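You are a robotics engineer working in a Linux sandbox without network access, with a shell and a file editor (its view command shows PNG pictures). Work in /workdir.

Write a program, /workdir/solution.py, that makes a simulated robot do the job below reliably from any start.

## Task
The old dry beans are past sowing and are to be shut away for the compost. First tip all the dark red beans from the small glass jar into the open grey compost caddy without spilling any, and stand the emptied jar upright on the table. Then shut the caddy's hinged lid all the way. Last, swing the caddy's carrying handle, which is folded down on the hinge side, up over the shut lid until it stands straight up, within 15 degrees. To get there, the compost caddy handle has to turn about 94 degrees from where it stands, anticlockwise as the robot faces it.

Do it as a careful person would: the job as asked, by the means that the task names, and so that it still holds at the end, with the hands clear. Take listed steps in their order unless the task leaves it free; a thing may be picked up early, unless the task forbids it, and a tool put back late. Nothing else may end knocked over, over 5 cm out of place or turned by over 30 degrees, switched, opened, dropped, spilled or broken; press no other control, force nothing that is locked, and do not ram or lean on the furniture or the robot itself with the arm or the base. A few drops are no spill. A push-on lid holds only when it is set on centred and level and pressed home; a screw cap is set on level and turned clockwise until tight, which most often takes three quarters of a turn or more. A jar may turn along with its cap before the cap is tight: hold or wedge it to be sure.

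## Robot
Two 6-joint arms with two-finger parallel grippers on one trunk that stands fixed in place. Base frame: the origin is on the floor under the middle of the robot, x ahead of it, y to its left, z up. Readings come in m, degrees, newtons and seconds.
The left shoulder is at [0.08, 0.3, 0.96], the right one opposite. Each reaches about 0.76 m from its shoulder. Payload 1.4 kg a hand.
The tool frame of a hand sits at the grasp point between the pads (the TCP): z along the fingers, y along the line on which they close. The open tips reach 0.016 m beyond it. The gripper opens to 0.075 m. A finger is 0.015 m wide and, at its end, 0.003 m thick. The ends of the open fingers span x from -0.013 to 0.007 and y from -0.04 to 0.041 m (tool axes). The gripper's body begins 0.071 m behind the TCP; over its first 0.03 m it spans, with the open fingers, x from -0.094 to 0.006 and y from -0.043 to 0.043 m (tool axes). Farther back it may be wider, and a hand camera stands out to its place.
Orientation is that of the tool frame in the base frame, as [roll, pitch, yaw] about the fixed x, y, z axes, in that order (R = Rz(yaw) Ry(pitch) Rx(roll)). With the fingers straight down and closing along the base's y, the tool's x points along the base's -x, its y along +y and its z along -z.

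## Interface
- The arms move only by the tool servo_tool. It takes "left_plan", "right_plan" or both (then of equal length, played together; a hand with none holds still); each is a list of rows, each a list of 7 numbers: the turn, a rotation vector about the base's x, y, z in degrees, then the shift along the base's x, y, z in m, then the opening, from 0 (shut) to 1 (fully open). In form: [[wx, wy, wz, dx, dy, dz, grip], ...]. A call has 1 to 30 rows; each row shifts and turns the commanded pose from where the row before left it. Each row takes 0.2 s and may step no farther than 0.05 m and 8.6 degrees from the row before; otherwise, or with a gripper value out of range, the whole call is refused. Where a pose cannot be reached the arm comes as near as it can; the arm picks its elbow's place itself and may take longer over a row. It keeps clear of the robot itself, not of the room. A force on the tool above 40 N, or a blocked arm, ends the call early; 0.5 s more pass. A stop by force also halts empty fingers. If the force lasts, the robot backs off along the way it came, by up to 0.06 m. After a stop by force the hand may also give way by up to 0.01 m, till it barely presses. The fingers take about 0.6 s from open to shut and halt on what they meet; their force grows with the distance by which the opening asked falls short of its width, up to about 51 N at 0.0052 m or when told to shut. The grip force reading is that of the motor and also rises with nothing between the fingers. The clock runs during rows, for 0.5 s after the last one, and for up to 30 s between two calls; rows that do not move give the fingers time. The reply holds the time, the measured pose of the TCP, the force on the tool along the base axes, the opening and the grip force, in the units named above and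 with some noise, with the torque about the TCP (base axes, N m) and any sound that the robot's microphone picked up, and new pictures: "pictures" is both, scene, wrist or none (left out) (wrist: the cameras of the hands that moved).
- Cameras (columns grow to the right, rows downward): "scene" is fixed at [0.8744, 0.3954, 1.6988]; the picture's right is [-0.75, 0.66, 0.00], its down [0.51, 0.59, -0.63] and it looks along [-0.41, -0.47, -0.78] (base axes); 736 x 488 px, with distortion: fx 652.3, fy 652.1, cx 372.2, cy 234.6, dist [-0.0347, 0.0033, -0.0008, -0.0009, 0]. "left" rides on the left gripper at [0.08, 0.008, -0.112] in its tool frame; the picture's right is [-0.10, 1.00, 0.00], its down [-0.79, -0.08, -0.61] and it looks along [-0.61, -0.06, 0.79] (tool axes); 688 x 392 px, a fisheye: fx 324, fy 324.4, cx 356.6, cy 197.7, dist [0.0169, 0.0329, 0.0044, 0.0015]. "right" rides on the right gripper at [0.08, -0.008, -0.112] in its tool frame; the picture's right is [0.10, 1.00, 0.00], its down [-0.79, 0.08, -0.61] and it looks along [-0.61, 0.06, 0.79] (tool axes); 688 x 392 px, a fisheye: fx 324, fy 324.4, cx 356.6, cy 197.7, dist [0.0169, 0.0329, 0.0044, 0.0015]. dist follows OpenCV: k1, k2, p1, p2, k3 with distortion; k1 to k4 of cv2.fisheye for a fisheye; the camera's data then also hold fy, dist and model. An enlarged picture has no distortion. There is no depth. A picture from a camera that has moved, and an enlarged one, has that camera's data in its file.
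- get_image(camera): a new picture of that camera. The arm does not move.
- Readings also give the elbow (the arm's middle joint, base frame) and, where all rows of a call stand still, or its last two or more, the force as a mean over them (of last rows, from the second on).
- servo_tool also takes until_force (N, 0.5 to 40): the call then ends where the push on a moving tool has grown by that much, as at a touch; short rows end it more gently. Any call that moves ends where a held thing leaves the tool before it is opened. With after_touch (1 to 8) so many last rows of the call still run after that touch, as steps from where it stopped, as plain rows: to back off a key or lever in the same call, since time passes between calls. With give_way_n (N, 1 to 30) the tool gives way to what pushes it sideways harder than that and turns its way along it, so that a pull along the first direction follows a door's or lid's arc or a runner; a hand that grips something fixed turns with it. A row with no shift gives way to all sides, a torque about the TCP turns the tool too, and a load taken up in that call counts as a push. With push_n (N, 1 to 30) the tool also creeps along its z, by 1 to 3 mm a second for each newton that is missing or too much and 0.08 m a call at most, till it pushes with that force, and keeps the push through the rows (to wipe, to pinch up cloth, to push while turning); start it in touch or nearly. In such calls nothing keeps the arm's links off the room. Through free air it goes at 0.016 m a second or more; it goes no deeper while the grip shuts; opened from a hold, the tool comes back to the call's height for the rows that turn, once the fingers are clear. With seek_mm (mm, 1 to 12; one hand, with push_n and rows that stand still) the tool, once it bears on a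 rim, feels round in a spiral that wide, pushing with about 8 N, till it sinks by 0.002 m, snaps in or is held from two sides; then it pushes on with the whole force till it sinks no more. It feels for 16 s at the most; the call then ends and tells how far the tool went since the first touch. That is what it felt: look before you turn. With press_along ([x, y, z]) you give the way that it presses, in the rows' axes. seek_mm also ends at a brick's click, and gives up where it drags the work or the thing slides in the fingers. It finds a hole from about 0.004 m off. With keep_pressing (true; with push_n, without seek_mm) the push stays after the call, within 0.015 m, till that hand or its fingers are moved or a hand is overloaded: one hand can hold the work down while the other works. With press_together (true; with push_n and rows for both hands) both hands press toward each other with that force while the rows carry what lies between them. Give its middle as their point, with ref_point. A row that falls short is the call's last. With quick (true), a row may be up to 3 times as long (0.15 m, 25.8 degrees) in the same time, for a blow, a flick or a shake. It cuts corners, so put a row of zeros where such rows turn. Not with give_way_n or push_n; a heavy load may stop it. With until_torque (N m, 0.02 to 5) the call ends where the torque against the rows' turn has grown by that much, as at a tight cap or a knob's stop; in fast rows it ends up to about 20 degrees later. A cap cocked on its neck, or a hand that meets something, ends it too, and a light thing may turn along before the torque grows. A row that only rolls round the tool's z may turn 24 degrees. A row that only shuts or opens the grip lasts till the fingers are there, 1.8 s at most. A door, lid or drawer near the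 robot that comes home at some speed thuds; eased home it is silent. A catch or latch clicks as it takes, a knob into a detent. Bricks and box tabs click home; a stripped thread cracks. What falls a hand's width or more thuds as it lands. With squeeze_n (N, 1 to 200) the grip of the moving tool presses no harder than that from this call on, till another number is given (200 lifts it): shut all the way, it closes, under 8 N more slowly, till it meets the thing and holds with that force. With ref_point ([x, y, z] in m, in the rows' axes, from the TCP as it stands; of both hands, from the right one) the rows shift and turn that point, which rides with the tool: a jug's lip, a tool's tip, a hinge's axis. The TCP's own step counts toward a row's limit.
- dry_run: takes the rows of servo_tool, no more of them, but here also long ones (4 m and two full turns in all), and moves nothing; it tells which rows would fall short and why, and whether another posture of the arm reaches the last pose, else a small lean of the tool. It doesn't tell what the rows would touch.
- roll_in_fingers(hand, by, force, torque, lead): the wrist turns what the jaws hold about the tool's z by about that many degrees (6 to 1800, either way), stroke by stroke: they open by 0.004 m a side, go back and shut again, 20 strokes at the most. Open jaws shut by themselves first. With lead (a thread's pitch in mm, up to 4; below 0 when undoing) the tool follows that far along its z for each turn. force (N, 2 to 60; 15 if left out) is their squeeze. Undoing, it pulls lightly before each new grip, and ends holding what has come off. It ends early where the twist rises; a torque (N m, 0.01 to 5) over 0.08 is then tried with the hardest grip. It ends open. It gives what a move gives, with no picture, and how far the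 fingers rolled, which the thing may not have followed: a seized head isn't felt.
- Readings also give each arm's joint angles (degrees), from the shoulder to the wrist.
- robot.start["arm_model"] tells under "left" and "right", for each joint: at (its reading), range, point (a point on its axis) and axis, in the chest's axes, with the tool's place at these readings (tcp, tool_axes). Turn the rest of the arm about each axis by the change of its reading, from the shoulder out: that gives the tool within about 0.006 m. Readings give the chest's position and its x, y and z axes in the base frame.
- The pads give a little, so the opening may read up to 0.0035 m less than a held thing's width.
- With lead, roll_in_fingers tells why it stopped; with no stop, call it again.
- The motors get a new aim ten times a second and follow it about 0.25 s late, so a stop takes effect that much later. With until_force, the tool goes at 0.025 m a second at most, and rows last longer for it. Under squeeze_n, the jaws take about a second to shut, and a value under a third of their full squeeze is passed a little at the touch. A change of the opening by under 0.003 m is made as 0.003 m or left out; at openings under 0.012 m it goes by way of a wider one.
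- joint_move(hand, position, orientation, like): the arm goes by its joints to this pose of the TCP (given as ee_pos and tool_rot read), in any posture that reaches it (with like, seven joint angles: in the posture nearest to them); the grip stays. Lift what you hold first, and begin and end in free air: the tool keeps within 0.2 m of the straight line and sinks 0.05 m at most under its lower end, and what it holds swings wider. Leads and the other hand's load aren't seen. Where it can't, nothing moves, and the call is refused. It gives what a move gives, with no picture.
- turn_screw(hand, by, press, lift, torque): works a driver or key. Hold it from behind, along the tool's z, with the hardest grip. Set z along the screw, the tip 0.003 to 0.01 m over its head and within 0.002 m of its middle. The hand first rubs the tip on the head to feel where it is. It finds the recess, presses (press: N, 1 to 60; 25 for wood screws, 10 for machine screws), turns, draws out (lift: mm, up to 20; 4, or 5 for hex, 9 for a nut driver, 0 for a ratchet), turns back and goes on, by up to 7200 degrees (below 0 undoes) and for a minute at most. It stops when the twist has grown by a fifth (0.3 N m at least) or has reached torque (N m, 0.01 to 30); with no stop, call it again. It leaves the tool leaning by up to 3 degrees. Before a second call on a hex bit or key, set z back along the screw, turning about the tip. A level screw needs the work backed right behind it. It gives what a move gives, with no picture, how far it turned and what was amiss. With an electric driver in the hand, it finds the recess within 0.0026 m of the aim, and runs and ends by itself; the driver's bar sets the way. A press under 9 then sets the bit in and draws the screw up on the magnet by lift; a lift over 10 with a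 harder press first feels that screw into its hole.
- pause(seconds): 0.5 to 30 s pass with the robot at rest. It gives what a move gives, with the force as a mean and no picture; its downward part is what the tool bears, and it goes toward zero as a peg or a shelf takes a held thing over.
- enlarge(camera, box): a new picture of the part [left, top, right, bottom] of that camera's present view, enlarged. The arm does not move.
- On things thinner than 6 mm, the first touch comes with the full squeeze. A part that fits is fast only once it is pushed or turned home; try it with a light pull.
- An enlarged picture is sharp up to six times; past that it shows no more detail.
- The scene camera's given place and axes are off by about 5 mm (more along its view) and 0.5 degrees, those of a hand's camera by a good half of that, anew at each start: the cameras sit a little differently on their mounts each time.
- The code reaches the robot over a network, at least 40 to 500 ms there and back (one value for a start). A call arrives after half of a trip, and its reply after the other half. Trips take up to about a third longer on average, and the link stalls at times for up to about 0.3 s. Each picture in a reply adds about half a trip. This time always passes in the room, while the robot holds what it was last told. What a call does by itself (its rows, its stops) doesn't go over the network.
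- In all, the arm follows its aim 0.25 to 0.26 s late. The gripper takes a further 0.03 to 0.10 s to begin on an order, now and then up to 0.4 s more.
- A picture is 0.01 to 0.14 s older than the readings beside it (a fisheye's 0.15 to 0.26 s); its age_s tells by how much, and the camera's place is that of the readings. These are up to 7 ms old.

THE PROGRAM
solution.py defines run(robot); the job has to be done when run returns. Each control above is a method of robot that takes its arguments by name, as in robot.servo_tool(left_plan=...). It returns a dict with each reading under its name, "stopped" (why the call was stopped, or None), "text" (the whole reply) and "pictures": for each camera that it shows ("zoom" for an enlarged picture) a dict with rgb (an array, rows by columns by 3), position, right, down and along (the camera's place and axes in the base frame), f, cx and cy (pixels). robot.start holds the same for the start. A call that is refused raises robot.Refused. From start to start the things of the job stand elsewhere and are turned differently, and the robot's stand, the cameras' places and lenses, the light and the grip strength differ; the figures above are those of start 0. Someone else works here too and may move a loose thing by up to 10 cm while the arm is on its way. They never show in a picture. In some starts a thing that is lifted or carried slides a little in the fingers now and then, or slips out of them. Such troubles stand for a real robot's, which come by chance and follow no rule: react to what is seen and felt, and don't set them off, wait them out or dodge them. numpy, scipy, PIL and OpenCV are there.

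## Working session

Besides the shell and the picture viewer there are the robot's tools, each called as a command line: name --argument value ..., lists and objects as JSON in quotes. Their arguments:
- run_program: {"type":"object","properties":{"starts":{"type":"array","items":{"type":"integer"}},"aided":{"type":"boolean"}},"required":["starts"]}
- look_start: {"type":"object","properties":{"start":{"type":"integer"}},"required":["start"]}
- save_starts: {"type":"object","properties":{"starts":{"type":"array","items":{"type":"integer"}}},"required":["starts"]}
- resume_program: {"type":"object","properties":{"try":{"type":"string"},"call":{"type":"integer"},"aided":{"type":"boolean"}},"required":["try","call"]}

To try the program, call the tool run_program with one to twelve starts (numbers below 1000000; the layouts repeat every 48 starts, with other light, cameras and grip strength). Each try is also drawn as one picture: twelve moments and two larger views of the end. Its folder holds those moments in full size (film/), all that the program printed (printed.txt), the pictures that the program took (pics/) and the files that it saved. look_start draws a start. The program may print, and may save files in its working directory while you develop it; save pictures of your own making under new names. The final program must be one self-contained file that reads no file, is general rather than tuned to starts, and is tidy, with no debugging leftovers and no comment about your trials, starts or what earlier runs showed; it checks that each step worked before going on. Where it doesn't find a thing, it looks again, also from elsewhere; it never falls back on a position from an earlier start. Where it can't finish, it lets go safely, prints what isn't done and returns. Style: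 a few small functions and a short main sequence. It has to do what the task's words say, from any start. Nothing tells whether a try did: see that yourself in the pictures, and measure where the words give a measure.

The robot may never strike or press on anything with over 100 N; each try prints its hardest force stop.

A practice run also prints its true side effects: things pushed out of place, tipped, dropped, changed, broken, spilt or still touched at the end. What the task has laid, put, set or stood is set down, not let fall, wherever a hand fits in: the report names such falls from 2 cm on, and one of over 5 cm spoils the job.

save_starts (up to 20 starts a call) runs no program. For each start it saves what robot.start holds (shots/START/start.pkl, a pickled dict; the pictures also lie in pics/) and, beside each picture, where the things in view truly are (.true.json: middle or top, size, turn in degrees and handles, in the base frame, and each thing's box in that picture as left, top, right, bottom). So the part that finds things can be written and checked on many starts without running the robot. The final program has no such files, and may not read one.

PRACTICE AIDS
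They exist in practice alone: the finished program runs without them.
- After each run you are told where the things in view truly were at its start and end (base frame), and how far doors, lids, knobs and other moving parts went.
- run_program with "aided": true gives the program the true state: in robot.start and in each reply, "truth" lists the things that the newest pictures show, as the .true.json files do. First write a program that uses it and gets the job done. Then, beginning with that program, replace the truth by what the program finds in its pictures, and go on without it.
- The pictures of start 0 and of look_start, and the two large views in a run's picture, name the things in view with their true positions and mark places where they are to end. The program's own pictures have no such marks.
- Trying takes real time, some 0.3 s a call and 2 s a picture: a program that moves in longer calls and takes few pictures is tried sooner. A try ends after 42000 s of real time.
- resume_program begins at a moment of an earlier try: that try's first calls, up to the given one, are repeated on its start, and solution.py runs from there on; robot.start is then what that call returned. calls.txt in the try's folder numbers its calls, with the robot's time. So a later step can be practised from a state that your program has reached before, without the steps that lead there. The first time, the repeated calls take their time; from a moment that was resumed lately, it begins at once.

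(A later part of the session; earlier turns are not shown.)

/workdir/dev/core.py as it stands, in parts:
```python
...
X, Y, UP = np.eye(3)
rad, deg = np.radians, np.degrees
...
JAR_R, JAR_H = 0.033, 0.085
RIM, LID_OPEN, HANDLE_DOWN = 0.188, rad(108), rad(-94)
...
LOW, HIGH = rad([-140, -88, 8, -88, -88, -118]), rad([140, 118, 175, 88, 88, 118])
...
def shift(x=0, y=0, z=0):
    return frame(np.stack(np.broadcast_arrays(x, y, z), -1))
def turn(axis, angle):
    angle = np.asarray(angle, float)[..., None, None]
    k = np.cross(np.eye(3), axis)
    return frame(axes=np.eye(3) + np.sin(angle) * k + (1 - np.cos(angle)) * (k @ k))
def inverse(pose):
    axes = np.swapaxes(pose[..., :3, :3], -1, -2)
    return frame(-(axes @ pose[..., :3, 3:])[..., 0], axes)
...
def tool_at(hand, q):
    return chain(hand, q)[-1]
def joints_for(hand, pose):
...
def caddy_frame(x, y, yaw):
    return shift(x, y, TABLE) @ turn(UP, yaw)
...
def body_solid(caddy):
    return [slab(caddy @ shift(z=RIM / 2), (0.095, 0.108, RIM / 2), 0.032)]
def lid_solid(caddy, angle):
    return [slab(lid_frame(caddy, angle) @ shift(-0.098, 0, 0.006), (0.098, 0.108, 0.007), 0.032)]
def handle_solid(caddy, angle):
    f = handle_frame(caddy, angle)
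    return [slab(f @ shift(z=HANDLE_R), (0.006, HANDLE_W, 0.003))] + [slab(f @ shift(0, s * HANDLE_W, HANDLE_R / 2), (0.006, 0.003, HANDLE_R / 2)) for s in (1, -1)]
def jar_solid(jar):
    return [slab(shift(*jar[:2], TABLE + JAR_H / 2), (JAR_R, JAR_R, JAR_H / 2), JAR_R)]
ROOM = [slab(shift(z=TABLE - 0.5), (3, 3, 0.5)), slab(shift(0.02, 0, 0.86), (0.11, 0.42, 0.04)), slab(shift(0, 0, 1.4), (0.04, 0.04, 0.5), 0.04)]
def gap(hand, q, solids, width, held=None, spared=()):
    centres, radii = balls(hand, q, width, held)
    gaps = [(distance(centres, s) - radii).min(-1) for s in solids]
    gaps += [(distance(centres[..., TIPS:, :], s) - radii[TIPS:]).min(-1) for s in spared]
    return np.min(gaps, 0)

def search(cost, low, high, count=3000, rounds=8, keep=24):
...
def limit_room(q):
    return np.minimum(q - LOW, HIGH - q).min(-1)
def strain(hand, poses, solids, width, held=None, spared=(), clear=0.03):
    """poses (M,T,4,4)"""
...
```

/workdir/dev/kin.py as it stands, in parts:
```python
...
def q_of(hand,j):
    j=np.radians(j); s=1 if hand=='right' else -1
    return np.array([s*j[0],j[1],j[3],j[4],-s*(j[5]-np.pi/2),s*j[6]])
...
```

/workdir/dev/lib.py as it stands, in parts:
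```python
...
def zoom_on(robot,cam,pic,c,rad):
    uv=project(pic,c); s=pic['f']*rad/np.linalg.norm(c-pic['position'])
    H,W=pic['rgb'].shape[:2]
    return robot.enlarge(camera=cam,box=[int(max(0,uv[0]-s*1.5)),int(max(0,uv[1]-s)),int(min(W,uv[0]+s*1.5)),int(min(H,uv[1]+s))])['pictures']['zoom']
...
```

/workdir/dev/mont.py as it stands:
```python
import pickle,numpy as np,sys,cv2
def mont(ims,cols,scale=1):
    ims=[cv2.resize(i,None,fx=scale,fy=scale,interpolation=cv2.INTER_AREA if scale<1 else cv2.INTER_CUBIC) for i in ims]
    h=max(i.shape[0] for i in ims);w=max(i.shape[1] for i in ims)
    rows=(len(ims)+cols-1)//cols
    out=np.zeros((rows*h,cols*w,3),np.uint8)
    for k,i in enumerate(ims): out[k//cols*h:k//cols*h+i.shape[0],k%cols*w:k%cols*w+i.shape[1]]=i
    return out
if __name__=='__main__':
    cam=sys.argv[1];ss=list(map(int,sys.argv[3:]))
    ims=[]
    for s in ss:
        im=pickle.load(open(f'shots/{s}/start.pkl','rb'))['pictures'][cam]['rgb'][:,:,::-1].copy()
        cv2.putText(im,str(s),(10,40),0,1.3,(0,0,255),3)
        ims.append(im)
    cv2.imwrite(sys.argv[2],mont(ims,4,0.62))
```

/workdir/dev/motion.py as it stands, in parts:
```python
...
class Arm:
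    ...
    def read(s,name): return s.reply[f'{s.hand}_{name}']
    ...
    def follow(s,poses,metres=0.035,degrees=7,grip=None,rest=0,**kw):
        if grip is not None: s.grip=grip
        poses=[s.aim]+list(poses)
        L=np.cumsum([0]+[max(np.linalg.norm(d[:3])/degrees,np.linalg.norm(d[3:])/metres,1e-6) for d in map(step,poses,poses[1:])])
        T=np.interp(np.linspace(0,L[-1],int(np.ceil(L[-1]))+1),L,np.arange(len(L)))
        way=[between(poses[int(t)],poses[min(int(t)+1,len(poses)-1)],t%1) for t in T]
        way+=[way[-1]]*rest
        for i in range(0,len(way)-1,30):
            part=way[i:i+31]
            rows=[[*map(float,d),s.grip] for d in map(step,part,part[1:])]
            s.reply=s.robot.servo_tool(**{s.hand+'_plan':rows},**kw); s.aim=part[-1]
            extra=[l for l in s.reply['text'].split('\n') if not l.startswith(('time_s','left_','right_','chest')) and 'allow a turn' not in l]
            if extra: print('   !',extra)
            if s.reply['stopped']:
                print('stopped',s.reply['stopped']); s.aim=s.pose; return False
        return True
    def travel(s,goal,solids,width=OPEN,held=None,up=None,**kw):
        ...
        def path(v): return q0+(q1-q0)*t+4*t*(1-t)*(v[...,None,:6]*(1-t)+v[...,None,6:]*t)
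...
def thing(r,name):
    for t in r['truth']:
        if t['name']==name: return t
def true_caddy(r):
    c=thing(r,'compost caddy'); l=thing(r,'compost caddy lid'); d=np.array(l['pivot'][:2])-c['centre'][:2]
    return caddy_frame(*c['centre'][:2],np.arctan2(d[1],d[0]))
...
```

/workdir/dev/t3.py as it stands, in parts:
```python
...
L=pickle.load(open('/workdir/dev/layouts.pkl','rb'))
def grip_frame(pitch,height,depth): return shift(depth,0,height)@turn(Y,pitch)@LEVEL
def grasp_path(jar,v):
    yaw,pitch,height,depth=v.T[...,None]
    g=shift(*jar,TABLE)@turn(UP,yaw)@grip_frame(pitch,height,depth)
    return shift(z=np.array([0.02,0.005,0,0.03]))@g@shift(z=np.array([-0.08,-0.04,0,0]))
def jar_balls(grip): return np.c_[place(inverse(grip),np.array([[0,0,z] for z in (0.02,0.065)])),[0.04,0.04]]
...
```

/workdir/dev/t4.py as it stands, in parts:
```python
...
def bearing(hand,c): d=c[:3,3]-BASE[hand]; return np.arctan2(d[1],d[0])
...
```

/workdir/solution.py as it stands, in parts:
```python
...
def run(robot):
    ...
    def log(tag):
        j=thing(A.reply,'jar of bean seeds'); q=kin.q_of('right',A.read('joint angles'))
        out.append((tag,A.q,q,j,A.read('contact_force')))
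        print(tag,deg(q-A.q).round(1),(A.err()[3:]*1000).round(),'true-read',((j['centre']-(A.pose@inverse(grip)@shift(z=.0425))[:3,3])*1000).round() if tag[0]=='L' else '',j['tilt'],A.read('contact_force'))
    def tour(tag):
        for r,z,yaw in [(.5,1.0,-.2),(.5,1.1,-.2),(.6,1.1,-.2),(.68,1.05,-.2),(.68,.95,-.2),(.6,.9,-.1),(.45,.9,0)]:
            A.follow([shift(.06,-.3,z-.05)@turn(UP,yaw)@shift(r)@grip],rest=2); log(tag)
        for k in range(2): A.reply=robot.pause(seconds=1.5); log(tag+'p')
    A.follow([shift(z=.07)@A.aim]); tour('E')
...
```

run_program --starts '[41,26]' --aided true

```text
start 41: the program ran to its end; ended at 51 s after 24 calls; force stops 0; side effects: none; picture: runs/013_start41/film.png
truly, at the start (base frame, m): jar of bean seeds middle [0.492, -0.242, 0.783], turned -147.0 degrees; compost caddy middle [0.504, 0.074, 0.834], turned -12.0 degrees; patio table top [0.68, -0.085, 0.74], turned -90.0 degrees; compost caddy lid middle [0.531, 0.201, 1.019], turned to 108.0 degrees (shut 0.0, open 108.0); compost caddy handle middle [0.524, 0.165, 0.893], turned to -94.0 degrees (shut -94.0, open 94.0); sponge middle [0.48, 0.515, 0.756]; soil scoop middle [0.68, -0.42, 0.761], turned -80.0 degrees; green mixing tub middle [0.51, -0.65, 0.776], turned -90.0 degrees
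truly, at the end (base frame, m): jar of bean seeds middle [0.506, -0.231, 0.783], turned -152.0 degrees; compost caddy middle [0.504, 0.074, 0.834], turned -12.0 degrees; patio table top [0.68, -0.085, 0.74], turned -90.0 degrees; compost caddy lid middle [0.531, 0.201, 1.019], turned to 108.0 degrees (shut 0.0, open 108.0); compost caddy handle middle [0.524, 0.165, 0.893], turned to -94.0 degrees (shut -94.0, open 94.0); soil scoop middle [0.68, -0.42, 0.761], turned -80.0 degrees; sponge middle [0.48, 0.515, 0.756]; monstera plant label middle [0.77, -0.44, 0.741], turned -86.0 degrees; green mixing tub middle [0.51, -0.65, 0.776], turned -90.0 degrees; money tree plant label middle [0.805, -0.44, 0.741], turned -91.0 degrees; alocasia plant label middle [0.84, -0.44, 0.741], turned -96.0 degrees
truly, parts that move: compost caddy lid turns from 0 (shut) to 108 (open) degrees: 108 at the start, 108 to 108 on the way, 108 at the end; compost caddy handle turns from -94 (shut) to 94 (open) degrees: -94 at the start, -94 to -94 on the way, -94 at the end; leaf stalk turns from 0 (shut) to 60 (open) degrees: 0 at the start, 0 to 0 on the way, 0 at the end; leaf stalk turns from 0 (shut) to 60 (open) degrees: 0 at the start, 0 to 0 on the way, 0 at the end; leaf stalk turns from 0 (shut) to 60 (open) degrees: 0 at the start, 0 to 0 on the way, 0 at the end; leaf stalk turns from 0 (shut) to 60 (open) degrees: 0 at the start, 0 to 0 on the way, 0 at the end; leaf stalk turns from 0 (shut) to 60 (open) degrees: -0 at the start, -0 to -0 on the way, -0 at the end; leaf stalk turns from 0 (shut) to 60 (open) degrees: -0 at the start, -0 to -0 on the way, -0 at the end
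E [-0.1 -0.   0.   0.1 -0.1 -0.1] [-1. -2. -0.] true-read  0 [1.7, -0.9, 1.3]
E [-0.   0.   0.9 -0.7 -0.1 -0.1] [ 0. -1. -5.] true-read  0 [-0.8, 0.7, -1.6]
E [-0.1 -1.4  1.9 -1.5 -0.1 -0.1] [-2. -2.  4.] true-read  0 [-7.9, 2.9, -4.5]
   ! ['right hand out of reach, approached as far as the arm can: row 2 (row 2: the arm is stretched; short by 0.019 m and 0.0 degrees)']
E [-0.1 -6.8  3.8  1.8 -0.1 -0.1] [-41.   7.  31.] true-read  0 [-4.2, 1.1, -1.6]
E [ -0.1 -15.   22.4  -7.4  -0.1  -0.1] [-42.   7.  21.] true-read  0 [10.1, -1.5, 1.8]
E [  0.3 -10.4  12.   -0.8  -0.1   0.1] [-44.   7.  18.] true-read  0 [5.1, -0.6, 0.0]
E [  1.4 -12.1   6.5   5.9  -1.    0.7] [-42.   7.  24.] true-read  0 [3.2, -1.1, -1.0]
Ep [  1.4 -12.2   6.5   5.9  -1.    0.7] [-42.   7.  24.] true-read  0 [4.4, -0.6, 0.3]
Ep [  1.4 -12.2   6.6   5.9  -1.    0.7] [-42.   8.  24.] true-read  0 [3.6, -1.1, -0.3]
  travel right cost 0.07 gap 0.036
G [  2.3 -11.3  10.6   0.9  -2.5   1.5] [-46.   5.  23.] true-read  0 [-3.0, 1.2, 3.1]
L0 [  2.1 -10.9  10.5   0.5  -2.    1.1] [-45.   4.  22.] true-read [ 59.   7. -22.] 0 [0.0, 0.9, 0.3]
L [  2.3 -10.6   9.8   1.   -2.    1.2] [-45.   6.  17.] true-read [ 59.   5. -47.] 0 [-0.4, -0.9, -3.9]
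L [  2.1 -11.7   7.3   4.6  -1.9   1.2] [-45.   5.  15.] true-read [  59.    6. -145.] 0 [0.5, -0.6, -2.2]
L [ -0.1 -10.5   6.9   3.    0.2  -0.2] [-43.   7.  23.] true-read [  -2.  161. -232.] 0 [-4.0, 0.6, -1.7]
L [ 0.1 -9.3  4.8  3.7  0.1 -0.2] [-43.   9.  27.] true-read [  -1.  159. -336.] 0 [-3.5, -0.8, -2.5]
L [ -0.  -11.5  11.6  -1.1   0.1  -0.2] [-41.   7.  31.] true-read [-102.  181. -341.] 0 [-2.9, 1.1, -2.0]
L [ -0.1 -11.3  13.6  -2.5   0.1  -0.2] [-44.   8.  23.] true-read [-176.  196. -283.] 0 [-10.0, 1.0, -5.8]
L [ -0.1 -15.1  23.1  -7.5   0.1  -0.2] [-44.   7.  17.] true-read [-177.  197. -177.] 0 [9.2, -2.0, 1.9]
L [ 0.2 -9.7 11.5 -1.2 -0.2 -0.1] [-42.   6.  16.] true-read [-109.  123. -125.] 0 [5.2, -1.5, -0.9]
L [  1.  -11.8   6.7   5.3  -0.8   0.4] [-42.   6.  22.] true-read [  38.   63. -132.] 0 [2.9, -0.6, 0.8]
Lp [  1.  -11.8   6.7   5.3  -0.8   0.5] [-42.   6.  22.] true-read [  38.   63. -132.] 0 [3.0, -1.1, -0.7]
Lp [  1.  -11.8   6.7   5.3  -0.8   0.5] [-42.   6.  22.] true-read [  38.   63. -132.] 0 [4.2, -0.3, 0.0]

start 26: the program ran to its end; ended at 49 s after 24 calls; force stops 0; side effects: none; picture: runs/013_start26/film.png
truly, at the start (base frame, m): jar of bean seeds middle [0.597, -0.179, 0.783], turned 57.0 degrees; compost caddy middle [0.613, 0.094, 0.834], turned 67.0 degrees; patio table top [0.83, -0.035, 0.74], turned -90.0 degrees; compost caddy lid middle [0.493, 0.145, 1.019], turned to 108.0 degrees (shut 0.0, open 108.0); compost caddy handle middle [0.527, 0.131, 0.893], turned to -94.0 degrees (shut -94.0, open 94.0); sponge middle [0.63, 0.565, 0.756]; green mixing tub middle [0.66, -0.6, 0.776], turned -90.0 degrees
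truly, at the end (base frame, m): jar of bean seeds middle [0.614, -0.167, 0.783], turned 61.0 degrees; compost caddy middle [0.613, 0.094, 0.834], turned 67.0 degrees; patio table top [0.83, -0.035, 0.74], turned -90.0 degrees; compost caddy lid middle [0.493, 0.145, 1.019], turned to 108.0 degrees (shut 0.0, open 108.0); compost caddy handle middle [0.527, 0.131, 0.893], turned to -94.0 degrees (shut -94.0, open 94.0); sponge middle [0.63, 0.565, 0.756]; green mixing tub middle [0.66, -0.6, 0.776], turned -90.0 degrees; soil scoop middle [0.83, -0.37, 0.761], turned -80.0 degrees
truly, parts that move: compost caddy lid turns from 0 (shut) to 108 (open) degrees: 108 at the start, 108 to 108 on the way, 108 at the end; compost caddy handle turns from -94 (shut) to 94 (open) degrees: -94 at the start, -94 to -94 on the way, -94 at the end
E [ 0.2  0.5 -0.3 -0.  -0.2 -0.4] [ 1.  0. -3.] true-read  0 [4.3, -0.7, 1.2]
E [-0.1  0.   1.3 -0.9 -0.1 -0.3] [-0. -2. -7.] true-read  0 [1.7, 0.6, -1.4]
E [-0.2 -0.8  0.9 -1.   0.1 -0.4] [-1. -2.  5.] true-read  0 [-12.4, 2.6, -6.5]
   ! ['right hand out of reach, approached as far as the arm can: row 2 (row 2: the arm is stretched; short by 0.016 m and 0.0 degrees)']
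E [-0.3 -7.9  5.5  0.6  0.2 -0.4] [-41.   4.  35.] true-read  0 [-7.8, 1.7, -2.0]
E [ -0.3 -12.7  20.4  -6.4   0.2  -0.4] [-39.   5.   9.] true-read  0 [13.8, -3.7, 1.4]
E [ 0.5 -9.7 11.  -0.2 -0.3  0.2] [-41.   9.  17.] true-read  0 [5.8, 0.2, -1.0]
E [  1.7 -10.9   5.2   5.9  -1.3   0.8] [-36.  10.  25.] true-read  0 [3.6, 0.0, 0.2]
Ep [  1.7 -10.9   5.2   5.9  -1.3   0.8] [-36.  10.  25.] true-read  0 [4.3, -0.5, -0.2]
Ep [  1.7 -10.9   5.2   5.9  -1.3   0.8] [-36.  10.  24.] true-read  0 [3.9, -1.2, 0.1]
  travel right cost 0.05 gap 0.036
G [  2.2 -10.2  11.6  -1.3  -2.5   1.1] [-43.   5.  26.] true-read  0 [-3.7, -0.4, 1.8]
L0 [ 2.1 -9.9 11.3 -1.2 -2.1  1. ] [-43.   5.  24.] true-read [ 60.   7. -24.] 0 [-3.1, -0.5, 1.1]
L [ 2.2 -8.8 10.8 -1.3 -2.1  1. ] [-44.   6.  16.] true-read [ 61.   6. -45.] 0 [-0.2, -0.4, -2.7]
L [ 2.3 -8.1  8.5  0.5 -2.1  1. ] [-40.   7.  11.] true-read [  57.    5. -140.] 0 [-0.6, -0.3, -2.0]
L [-0.3 -9.4  6.4  3.4  0.1  0. ] [-41.   6.  16.] true-read [ 105.  227. -226.] 0 [1.0, 0.2, -2.6]
L [-0.3 -8.9  4.8  3.3  0.2 -0.1] [-42.   6.  25.] true-read [ 106.  226. -334.] 0 [-3.5, 0.2, -2.4]
L [ -0.2 -11.9  13.4  -2.5   0.3  -0.1] [-40.   7.  27.] true-read [   6.  245. -336.] 0 [-7.0, 0.3, -5.2]
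L [-0.3 -9.2  7.5 -0.9  0.4 -0.2] [-41.   6.  40.] true-read [ -72.  263. -299.] 0 [-8.8, 1.8, -2.7]
L [ -0.2 -13.3  20.4  -6.3   0.4  -0.2] [-38.   6.  16.] true-read [ -74.  262. -175.] 0 [10.5, -3.7, 0.4]
L [ 0.4 -9.5 11.3 -0.8 -0.4  0.2] [-41.   8.  15.] true-read [  -2.  185. -124.] 0 [2.7, -0.4, -0.9]
L [  1.3 -11.    5.8   5.9  -1.1   0.5] [-39.   7.  21.] true-read [ 143.  127. -131.] 0 [5.0, 0.0, -0.7]
Lp [  1.3 -11.    5.9   5.9  -1.1   0.5] [-39.   7.  21.] true-read [ 143.  126. -131.] 0 [3.1, 0.0, -1.1]
Lp [  1.3 -11.    5.9   5.9  -1.1   0.5] [-39.   7.  21.] true-read [ 143.  126. -131.] 0 [3.9, -1.1, -1.0]
```

```bash
cd /workdir/dev; sed -i "s/if s.reply\['stopped'\]:/if s.reply['stopped'] or 'out of reach' in s.reply['text']:/" motion.py; sed -i "s/(.68,1.05,-.2),(.68,.95,-.2)/(.63,1.03,-.2),(.66,.95,-.2)/; s/for k in range(2): A.reply/for k in range(1): A.reply/; s/j\['tilt'\],A.read('contact_force'))$/j['tilt'],file=open('log.txt','a'))/" ../solution.py
```

```text
(no output)
```

run_program --starts '[41,26]' --aided true

```text
start 41: the program ran to its end; ended at 45 s after 22 calls; force stops 0; side effects: none; picture: runs/014_start41/film.png
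truly, at the start (base frame, m): jar of bean seeds middle [0.492, -0.242, 0.783], turned -147.0 degrees; compost caddy middle [0.504, 0.074, 0.834], turned -12.0 degrees; patio table top [0.68, -0.085, 0.74], turned -90.0 degrees; compost caddy lid middle [0.531, 0.201, 1.019], turned to 108.0 degrees (shut 0.0, open 108.0); compost caddy handle middle [0.524, 0.165, 0.893], turned to -94.0 degrees (shut -94.0, open 94.0); sponge middle [0.48, 0.515, 0.756]; soil scoop middle [0.68, -0.42, 0.761], turned -80.0 degrees; green mixing tub middle [0.51, -0.65, 0.776], turned -90.0 degrees
truly, at the end (base frame, m): jar of bean seeds middle [0.493, -0.245, 0.783], turned -143.0 degrees; compost caddy middle [0.504, 0.074, 0.834], turned -12.0 degrees; patio table top [0.68, -0.085, 0.74], turned -90.0 degrees; compost caddy lid middle [0.531, 0.201, 1.019], turned to 108.0 degrees (shut 0.0, open 108.0); compost caddy handle middle [0.524, 0.165, 0.893], turned to -94.0 degrees (shut -94.0, open 94.0); soil scoop middle [0.68, -0.42, 0.761], turned -80.0 degrees; sponge middle [0.48, 0.515, 0.756]; monstera plant label middle [0.77, -0.44, 0.741], turned -86.0 degrees; money tree plant label middle [0.805, -0.44, 0.741], turned -91.0 degrees; green mixing tub middle [0.51, -0.65, 0.776], turned -90.0 degrees; alocasia plant label middle [0.84, -0.44, 0.741], turned -96.0 degrees
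truly, parts that move: compost caddy lid turns from 0 (shut) to 108 (open) degrees: 108 at the start, 108 to 108 on the way, 108 at the end; compost caddy handle turns from -94 (shut) to 94 (open) degrees: -94 at the start, -94 to -94 on the way, -94 at the end; leaf stalk turns from 0 (shut) to 60 (open) degrees: 0 at the start, 0 to 0 on the way, 0 at the end; leaf stalk turns from 0 (shut) to 60 (open) degrees: 0 at the start, 0 to 0 on the way, 0 at the end; leaf stalk turns from 0 (shut) to 60 (open) degrees: 0 at the start, 0 to 0 on the way, 0 at the end; leaf stalk turns from 0 (shut) to 60 (open) degrees: 0 at the start, 0 to 0 on the way, 0 at the end; leaf stalk turns from 0 (shut) to 60 (open) degrees: -0 at the start, -0 to -0 on the way, -0 at the end; leaf stalk turns from 0 (shut) to 60 (open) degrees: -0 at the start, -0 to -0 on the way, -0 at the end
  travel right cost 0.07 gap 0.036
   ! ['stopped in row 5 (right hand): the held thing left the tool; the commanded pose is now the measured one']
stopped stopped in row 5 (right hand): the held thing left the tool; the commanded pose is now the measured one

start 26: the program ran to its end; ended at 43 s after 22 calls; force stops 0; side effects: seed jar is still touched; picture: runs/014_start26/film.png
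truly, at the start (base frame, m): jar of bean seeds middle [0.597, -0.179, 0.783], turned 57.0 degrees; compost caddy middle [0.613, 0.094, 0.834], turned 67.0 degrees; patio table top [0.83, -0.035, 0.74], turned -90.0 degrees; compost caddy lid middle [0.493, 0.145, 1.019], turned to 108.0 degrees (shut 0.0, open 108.0); compost caddy handle middle [0.527, 0.131, 0.893], turned to -94.0 degrees (shut -94.0, open 94.0); sponge middle [0.63, 0.565, 0.756]; green mixing tub middle [0.66, -0.6, 0.776], turned -90.0 degrees
truly, at the end (base frame, m): jar of bean seeds middle [0.504, -0.301, 0.87], turned 41.0 degrees; compost caddy middle [0.613, 0.094, 0.834], turned 67.0 degrees; patio table top [0.83, -0.035, 0.74], turned -90.0 degrees; compost caddy lid middle [0.493, 0.145, 1.019], turned to 108.0 degrees (shut 0.0, open 108.0); compost caddy handle middle [0.527, 0.131, 0.893], turned to -94.0 degrees (shut -94.0, open 94.0); soil scoop middle [0.83, -0.37, 0.761], turned -80.0 degrees; green mixing tub middle [0.66, -0.6, 0.776], turned -90.0 degrees; sponge middle [0.63, 0.565, 0.756]
truly, parts that move: compost caddy lid turns from 0 (shut) to 108 (open) degrees: 108 at the start, 108 to 108 on the way, 108 at the end; compost caddy handle turns from -94 (shut) to 94 (open) degrees: -94 at the start, -94 to -94 on the way, -94 at the end; leaf stalk turns from 0 (shut) to 60 (open) degrees: 0 at the start, 0 to 0 on the way, 0 at the end
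  travel right cost 0.05 gap 0.036
```

```bash
cd /workdir; for d in runs/014*; do cat $d/log.txt; echo; done
```

```text
E [ 0.1  0.3 -0.3  0.3 -0.2 -0.6] [ 1. -0. -2.] true-read  0
E [-0.2  0.   1.1 -0.5  0.1 -0.6] [-1. -2. -7.] true-read  0
E [-0.2 -0.7  0.7 -0.5  0.2 -0.6] [-1. -2.  4.] true-read  0
E [-0.2 -0.8 -0.2  0.4  0.3 -0.6] [-2. -2.  8.] true-read  0
E [-0.3 -0.6 -0.1  0.4  0.3 -0.7] [-1. -3.  6.] true-read  0
E [-0.1  1.3 -0.4  0.   0.2 -0.2] [  0.  -0. -10.] true-read  0
E [ 0.2  1.2 -1.   0.5 -0.2  0.1] [ 3.  1. -4.] true-read  0
Ep [ 0.2  1.2 -1.   0.5 -0.2  0.1] [ 3.  1. -4.] true-read  0
G [-0.2 -0.9  0.8 -0.5  0.5  0.1] [-1. -1.  5.] true-read  0
L0 [-0.3 -0.8  0.8 -0.6  0.2 -0.1] [-1. -2.  4.] true-read [ 4. -2. -3.] 3
L [-0.2  1.7  1.   0.7  0.2 -0.1] [-11.  -3. -24.] true-read [ 3. -3. -4.] 5
L [-0.1  2.3  1.1  0.5  0.1 -0.1] [ -8.  -3. -31.] true-read [ 3. -2. -4.] 5
L [-0.4  1.3  1.7  1.1  0.2 -0.3] [ -9.  -2. -28.] true-read [ 4. -0. -4.] 6
L [-0.4  0.6  1.7  0.8  0.2 -0.2] [ -5.  -3. -20.] true-read [ 5.  0. -4.] 5
L [-0.2 -0.   2.2  0.6  0.2 -0.3] [ -5.  -1. -18.] true-read [ 4. -2. -4.] 5
L [-0.3  0.2  0.4  2.4  0.3 -0.3] [ -8.  -1. -14.] true-read [ 4. -2. -4.] 5
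L [-0.2  0.2  0.6  2.6  0.3 -0.3] [-10.  -1. -15.] true-read [ 4. -1. -6.] 5
L [ 0.   1.9  0.5  2.2 -0.1 -0.1] [-11.   1. -30.] true-read [ 4.  0. -6.] 6
L [-0.2  1.6 -0.3  3.  -0.   0. ] [ -9.  -2. -20.] true-read [ 4.  0. -3.] 6
Lp [-0.2  1.6 -0.2  3.  -0.   0. ] [ -9.  -2. -20.] true-read [ 4.  0. -3.] 6

E [-0.1 -0.  -0.1 -0.3  0.1 -0.6] [ 1. -1.  2.] true-read  0
E [ 0.1  0.   1.  -1.   0.  -0.5] [ 1. -0. -4.] true-read  0
E [-0.1 -1.5  2.2 -1.7  0.  -0.2] [-2. -1.  5.] true-read  0
E [-0.  -0.4 -0.7  0.3 -0.  -0.2] [-0. -1.  8.] true-read  0
E [-0.  -1.4  1.  -0.4 -0.  -0.2] [-2. -0. 11.] true-read  0
E [-0.4  0.8 -0.6  0.1  0.2 -0.2] [ 1. -3. -5.] true-read  0
E [-0.2  0.6 -0.8  0.9  0.1 -0.2] [ 1. -2. -3.] true-read  0
Ep [-0.2  0.6 -0.8  0.9  0.1 -0.2] [ 1. -2. -3.] true-read  0
G [-0.6 -0.3  0.6 -0.1  0.5 -0.1] [-3. -3. -1.] true-read  0
L0 [-0.6 -0.3  0.5 -0.1  0.8 -0.2] [-3. -2. -1.] true-read [ 4. -1.  1.] 0
L [-0.4  2.2  0.5  0.6  0.7 -0.2] [-10.  -2. -20.] true-read [ 4. -2. -1.] 3
L [ 0.  -0.   0.1 -0.  -0.1  0.1] [0. 0. 0.] true-read [   3.   -0. -120.] 0
L [ 0.2 -0.2  0.1 -0.4  0.1 -0.2] [1. 2. 2.] true-read [ -58.  153. -212.] 0
L [ 0.4  0.1  0.4 -0.6  0.  -0.1] [ 2.  2. -2.] true-read [ -59.  152. -307.] 0
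L [ 0.2  0.6 -2.2  0.8  0.  -0.1] [2. 2. 7.] true-read [-157.  172. -316.] 0
L [ 0.2 -1.2  0.6  0.1 -0.  -0.1] [-3.  2.  8.] true-read [-182.  178. -248.] 0
L [ 0.1 -1.5  1.   0.  -0.  -0.1] [-2.  2.  9.] true-read [-212.  185. -168.] 0
L [-0.2  1.1 -0.2 -0.2  0.  -0. ] [ 0. -1. -9.] true-read [-164.  116. -100.] 0
L [-0.3  0.5 -0.6  0.8  0.2 -0.1] [ 1. -2. -3.] true-read [ -17.   57. -106.] 0
Lp [-0.3  0.5 -0.6  0.8  0.2 -0.1] [ 0. -2. -3.] true-read [ -17.   57. -106.] 0
```

```bash
cd /workdir/runs/014_start41; cat calls.txt | tr '\n' ';'; ls film; python3 -c "
import cv2; im=cv2.imread('film.png'); print(im.shape); cv2.imwrite('/workdir/dev/v.png',cv2.resize(im,None,fx=.8,fy=.8,interpolation=cv2.INTER_AREA))"
```

```text
1 1.4 s servo_tool;2 4.3 s servo_tool;3 6.1 s servo_tool;4 7.8 s servo_tool;5 9.5 s servo_tool;6 11.3 s servo_tool;7 13.0 s servo_tool;8 15.2 s servo_tool;9 17.4 s pause;10 20.1 s servo_tool;11 22.7 s servo_tool;12 24.9 s servo_tool;13 26.6 s servo_tool;14 29.0 s servo_tool;15 31.4 s servo_tool;16 33.1 s servo_tool;17 34.8 s servo_tool;18 36.6 s servo_tool;19 38.3 s servo_tool;20 40.0 s servo_tool;21 42.2 s servo_tool;22 44.4 s pause;00_0s.png
01_6s.png
02_6s.png
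03_11s.png
04_17s.png
05_23s.png
06_23s.png
07_29s.png
08_35s.png
09_40s.png
10_40s.png
11_45s.png
(1000, 1280, 3)
```

View /workdir/dev/v.png

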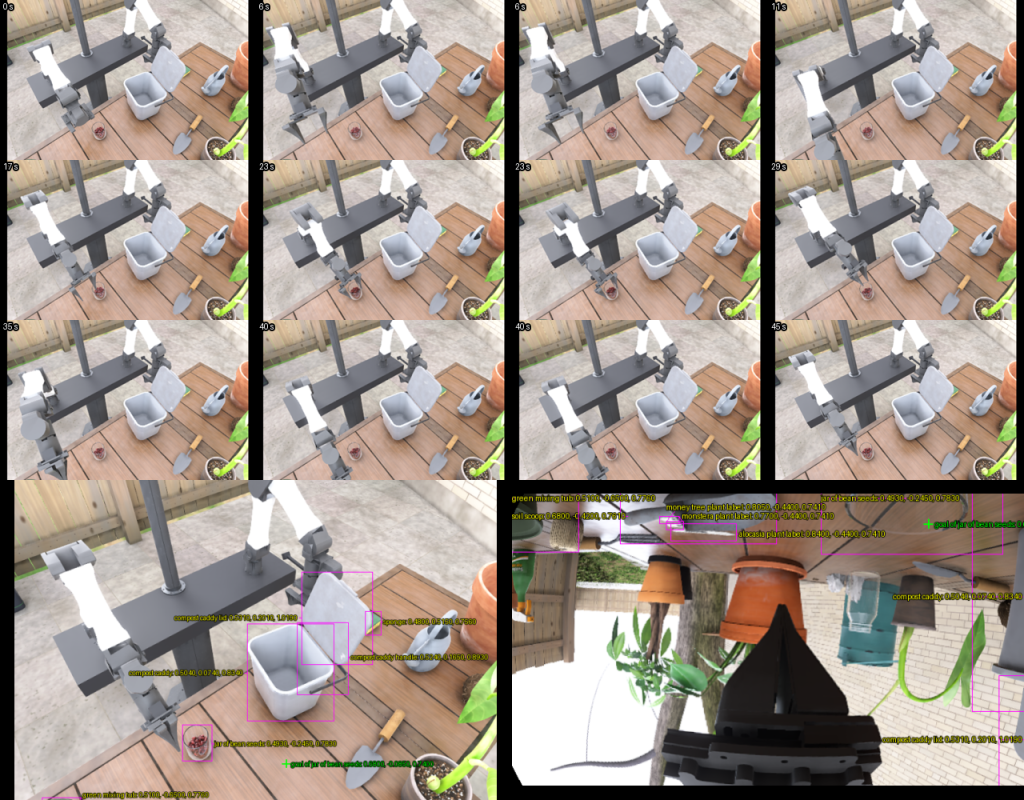

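```bash
cd /workdir/dev; cat > t6.py <<'E'
from core import *
from t3 import grip_frame,jar_balls,L
from t4 import bearing
import time,sys
np.set_printoptions(precision=3,suppress=True,linewidth=170)
def pour_path(hand,c,grip,v,s,tmax):
    a0,a1,s0,s1,h0,h1,dx,dy=v.T[...,None]
    mix=lambda a,b:a+(b-a)*s
    sp=mix(s0,s1)
    return c@shift(dx,dy,RIM+mix(h0,h1))@turn(UP,bearing(hand,c)-np.arctan2(c[1,0],c[0,0])+mix(a0,a1)-sp)@shift(-0.02)@turn(Y,mix(rad(65),tmax))@shift(-JAR_R,0,-JAR_H)@turn(UP,sp)@grip
def go(hand,c,pitch,tmax,smax):
    W=ROOM+body_solid(c)+lid_solid(c,LID_OPEN)+handle_solid(c,HANDLE_DOWN)
    grip=grip_frame(pitch,.06,.003); held=jar_balls(grip); s=np.linspace(0,1,4)
    def cost(v):
        q,sl=joints_for(hand,pour_path(hand,c,grip,v,s,tmax)); bad=np.maximum(rad(4)-limit_room(q).min(-1),0)*2+np.maximum(.008-sl.min(-1),0)*10
        g=np.full(len(v),-.1); i=np.argsort(bad)[:400]; g[i]=gap(hand,q[i],W,.066,held).min(-1)
        return bad-g
    best=[]
    for sg in (1,-1):
        lo,hi=sorted([sg*rad(10),sg*smax])
        best.append(search(cost,[-1.5,-1.5,lo,lo,.03,.03,-.02,-.025],[1.5,1.5,hi,hi,.13,.13,.02,.025],rounds=12,keep=12))
    v,c_=min(best,key=lambda b:b[1]); return -c_*1000
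if __name__=='__main__':
  for s in [0,1,2,3,5,8,11,13,14,19,26,27,30,32,35,39,43,44,46,47]:
    c=caddy_frame(*L[s]['caddy'])
    print(s,*['%5.0f'%go(h,c,rad(p),rad(t),rad(sm)) for h,p,t,sm in [('right',22,128,60),('right',22,128,75),('right',22,128,90),('right',22,120,75),('right',30,128,75),('right',10,128,75),('left',22,128,60)]],flush=True)
E
time python3 t6.py
```

```text
0    13    21    59    21    20    15    79
1  -223  -226    56    -9  -248   -14    73
2   -11    -9    59    34  -199    38    93
3   -88   -75    31   -11  -254    -7    11
5    37    32    60    57    15    63    79
8    23    16    60    38    40    21    57
11  -265  -271    55   -10  -241   -18    83
13   -99   -82    20   -14  -259    -4    49
14   -80   -79    59    23  -218    29    83
19   -20    -8     9    -2  -100     2    49
26   -37   -15    59    -8  -211    -7    33
27  -258  -256    58   -11  -236   -12    44
30   -10   -22    -6    -1  -126     1    30
32  -206  -189    57    -1  -230    -2    56
35    32    43    60    59    31    62    71
39  -289  -274    57    20  -230     0    28
43   -40   -38    59    -2  -232   -12    -2
44    -7    -7    60     3   -14    13    34
46    24    29    60    30    27    42    48
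47    -7    -9    33     6   -20    13    56
real	0m53.887s
user	0m51.680s
sys	0m1.571s
```

```bash
cd /workdir/dev; cat > ../solution.py <<'E'
import sys; sys.path.insert(0,'/workdir/dev')
import pickle,kin
from lib import zoom_on
from motion import *
from t3 import grip_frame,grasp_path,jar_balls
from t6 import pour_path
def run(robot):
    sc=robot.start['pictures']['scene']; out=[]
    c=true_caddy(robot.start); jar=np.array(thing(robot.start,'jar of bean seeds')['centre'][:2])
    W=ROOM+body_solid(c)+lid_solid(c,LID_OPEN)+handle_solid(c,HANDLE_DOWN)
    A=Arm(robot,'right')
    v=np.array([np.arctan2(jar[1]+.3,jar[0]-.06),rad(24),.062,.003])
    P=grasp_path(jar,v[None])[0]; grip=grip_frame(*v[1:]); held=jar_balls(grip)
    A.travel(P[0],W+jar_solid(jar)); A.follow(P[1:3],metres=.015,rest=2)
    A.follow([A.aim],grip=0,squeeze_n=40,rest=3)
    if not A.follow([P[3],shift(z=.1)@P[3]],metres=.025): return
    s=np.linspace(0,1,5)
    def cost(v): return strain('right',pour_path('right',c,grip,v,s,rad(128)),W,.066,held,clear=.06)+(v[:,6]**2+v[:,7]**2)*3000+(v[:,4]**2+v[:,5]**2)*20
    u,cost2=min([search(cost,[-1.5,-1.5,lo,lo,.03,.03,-.02,-.025],[1.5,1.5,lo+.1,lo+.1,.13,.13,.02,.025],rounds=12,keep=12) for lo in (rad(88),rad(-94))],key=lambda b:b[1])
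    print(cost2,deg(u[:4]),u[4:]); tilt=np.r_[30,60,80,90,98,104,110,114,118,122,126,130]
    Q=pour_path('right',c,grip,u[None],(tilt-65)/63,rad(128))[0]
    if not A.travel(Q[0],W,.066,held,up=grip[2,:3]): return
    b=np.zeros(6)
    for t,p in zip(tilt,Q):
        q=joints_for('right',p)[0]
        A.follow([tool_at('right',np.clip(q+b,LOW+.01,HIGH-.01))],degrees=4,rest=5,pictures='wrist' if t>85 else 'none'); j=thing(A.reply,'jar of bean seeds')
        e=q-kin.q_of('right',A.read('joint angles')); b+=.7*e
        print(t,deg(e).round(1),j['tilt'],((j['centre']-(p@inverse(grip)@shift(z=.043))[:3,3])*1000).round())
        if t>85: out.append((j['tilt'],A.reply['pictures']['right']['rgb'],zoom_on(robot,'scene',sc,p[:3,3]-[0,0,.06],.12)['rgb']))
    A.follow(Q[::-1]); out.append((0,robot.get_image(camera='right')['pictures']['right']['rgb'],zoom_on(robot,'scene',sc,p[:3,3]-[0,0,.06],.12)['rgb']))
    A.travel(P[3],W,.066,held,up=grip[2,:3]); A.follow([P[2]],metres=.01,rest=2)
    A.follow([A.aim],grip=1,rest=2); A.follow([P[1],P[0]],metres=.02)
    pickle.dump(out,open('out.pkl','wb'))
E
```

```text
(no output)
```

run_program --starts '[35]' --aided true

```text
start 35: the program ran to its end; ended at 68 s after 33 calls; force stops 0; side effects: spilled 5 ml or g; spilled 5 ml, and the words allow no drop; something was spilt; picture: runs/015_start35/film.png
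truly, at the start (base frame, m): jar of bean seeds middle [0.666, -0.191, 0.783], turned -11.0 degrees; compost caddy middle [0.55, 0.071, 0.834], turned 26.0 degrees; patio table top [0.682, 0.209, 0.74], turned -45.0 degrees; compost caddy lid middle [0.494, 0.188, 1.019], turned to 108.0 degrees (shut 0.0, open 108.0); compost caddy handle middle [0.51, 0.155, 0.893], turned to -94.0 degrees (shut -94.0, open 94.0); garden trowel middle [0.612, 0.464, 0.755], turned -37.0 degrees; sponge middle [0.117, 0.491, 0.756]; watering can middle [0.297, 0.636, 0.846], turned 135.0 degrees; leaf stalk middle [0.615, 0.646, 1.02], turned to -0.0 degrees (shut 0.0, open 60.0); elephant ear plant middle [0.743, 0.558, 0.898], turned -45.0 degrees; grey clay pot middle [0.742, 0.559, 0.812], turned -45.0 degrees
truly, at the end (base frame, m): jar of bean seeds middle [0.664, -0.189, 0.783], turned -11.0 degrees; compost caddy middle [0.558, 0.069, 0.834], turned 30.0 degrees; patio table top [0.682, 0.209, 0.74], turned -45.0 degrees; compost caddy lid middle [0.493, 0.182, 1.019], turned to 108.0 degrees (shut 0.0, open 108.0); compost caddy handle middle [0.512, 0.151, 0.893], turned to -94.0 degrees (shut -94.0, open 94.0); garden trowel middle [0.612, 0.464, 0.755], turned -37.0 degrees; sponge middle [0.117, 0.491, 0.756]; watering can middle [0.297, 0.636, 0.846], turned 135.0 degrees; soil scoop middle [0.919, -0.028, 0.761], turned -35.0 degrees; green mixing tub middle [0.962, -0.311, 0.776], turned -45.0 degrees; leaf stalk middle [0.615, 0.646, 1.02], turned to -0.0 degrees (shut 0.0, open 60.0); elephant ear plant middle [0.743, 0.558, 0.898], turned -45.0 degrees; grey clay pot middle [0.742, 0.559, 0.812], turned -45.0 degrees
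truly, parts that move: compost caddy lid turns from 0 (shut) to 108 (open) degrees: 108 at the start, 108 to 108 on the way, 108 at the end; compost caddy handle turns from -94 (shut) to 94 (open) degrees: -94 at the start, -94 to -94 on the way, -94 at the end; leaf stalk turns from 0 (shut) to 60 (open) degrees: -0 at the start, -0 to -0 on the way, -0 at the end
  travel right cost 0.03 gap 0.042
0.523133818393425 [ 55.843  64.817 -89.66  -88.502] [ 0.09   0.128 -0.     0.   ]
  travel right cost 1.24 gap -0.011
30 [ 0.2 -0.1 -0.  -2.5  0.5 -0.9] 28 [ -1.  -5. -18.]
60 [ 0.1 -2.1 -0.2 -2.1 -0.1 -0.2] 56 [  4.  -1. -40.]
80 [-0.1 -0.3 -0.5 -0.2  0.1 -0.4] 79 [  5.   2. -11.]
90 [-0.   0.   0.   0.1  0.  -0.6] 90 [ 6.  3. -0.]
98 [-0.2  0.6 -0.2  0.2  0.1 -0. ] 99 [3. 3. 9.]
104 [-0.   1.3 -0.   0.2 -0.3 -0.1] 106 [-1.  4. 19.]
110 [-0.1  0.5 -0.  -0.1 -0.3  0.6] 111 [-1.  6. 10.]
114 [-0.2 -0.   0.  -0.1 -0.1 -0. ] 114 [-0.  7.  5.]
118 [-0.1  0.1 -0.2  0.1  0.   0. ] 119 [-1.  5.  7.]
122 [-0.   0.2 -0.4  1.1  0.   0.4] 124 [-3.  5. 12.]
126 [ 0.   0.2 -0.2  0.4  0.1  0. ] 127 [-2.  4. 10.]
130 [-0.1 -0.2  0.3  0.3  0.1 -0.2] 131 [-2.  6.  8.]
  travel right cost 1.58 gap -0.011
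```

```bash
cd /workdir/dev; cat > v3.py <<'E'
import pickle,cv2,sys,glob
from mont import mont
o=pickle.load(open(sorted(glob.glob('../runs/*/out.pkl'))[-1],'rb'))
ims=[]
for t,a,b in o:
    im=mont([cv2.resize(a[:,170:560,::-1],(330,330)),cv2.resize(b[:,125:611,::-1],(330,330))],1); cv2.putText(im,str(t),(5,30),0,1,(0,255,255),2); ims.append(im)
cv2.imwrite('v.png',mont(ims,5))
E
python3 v3.py
```

```text
(no output)
```

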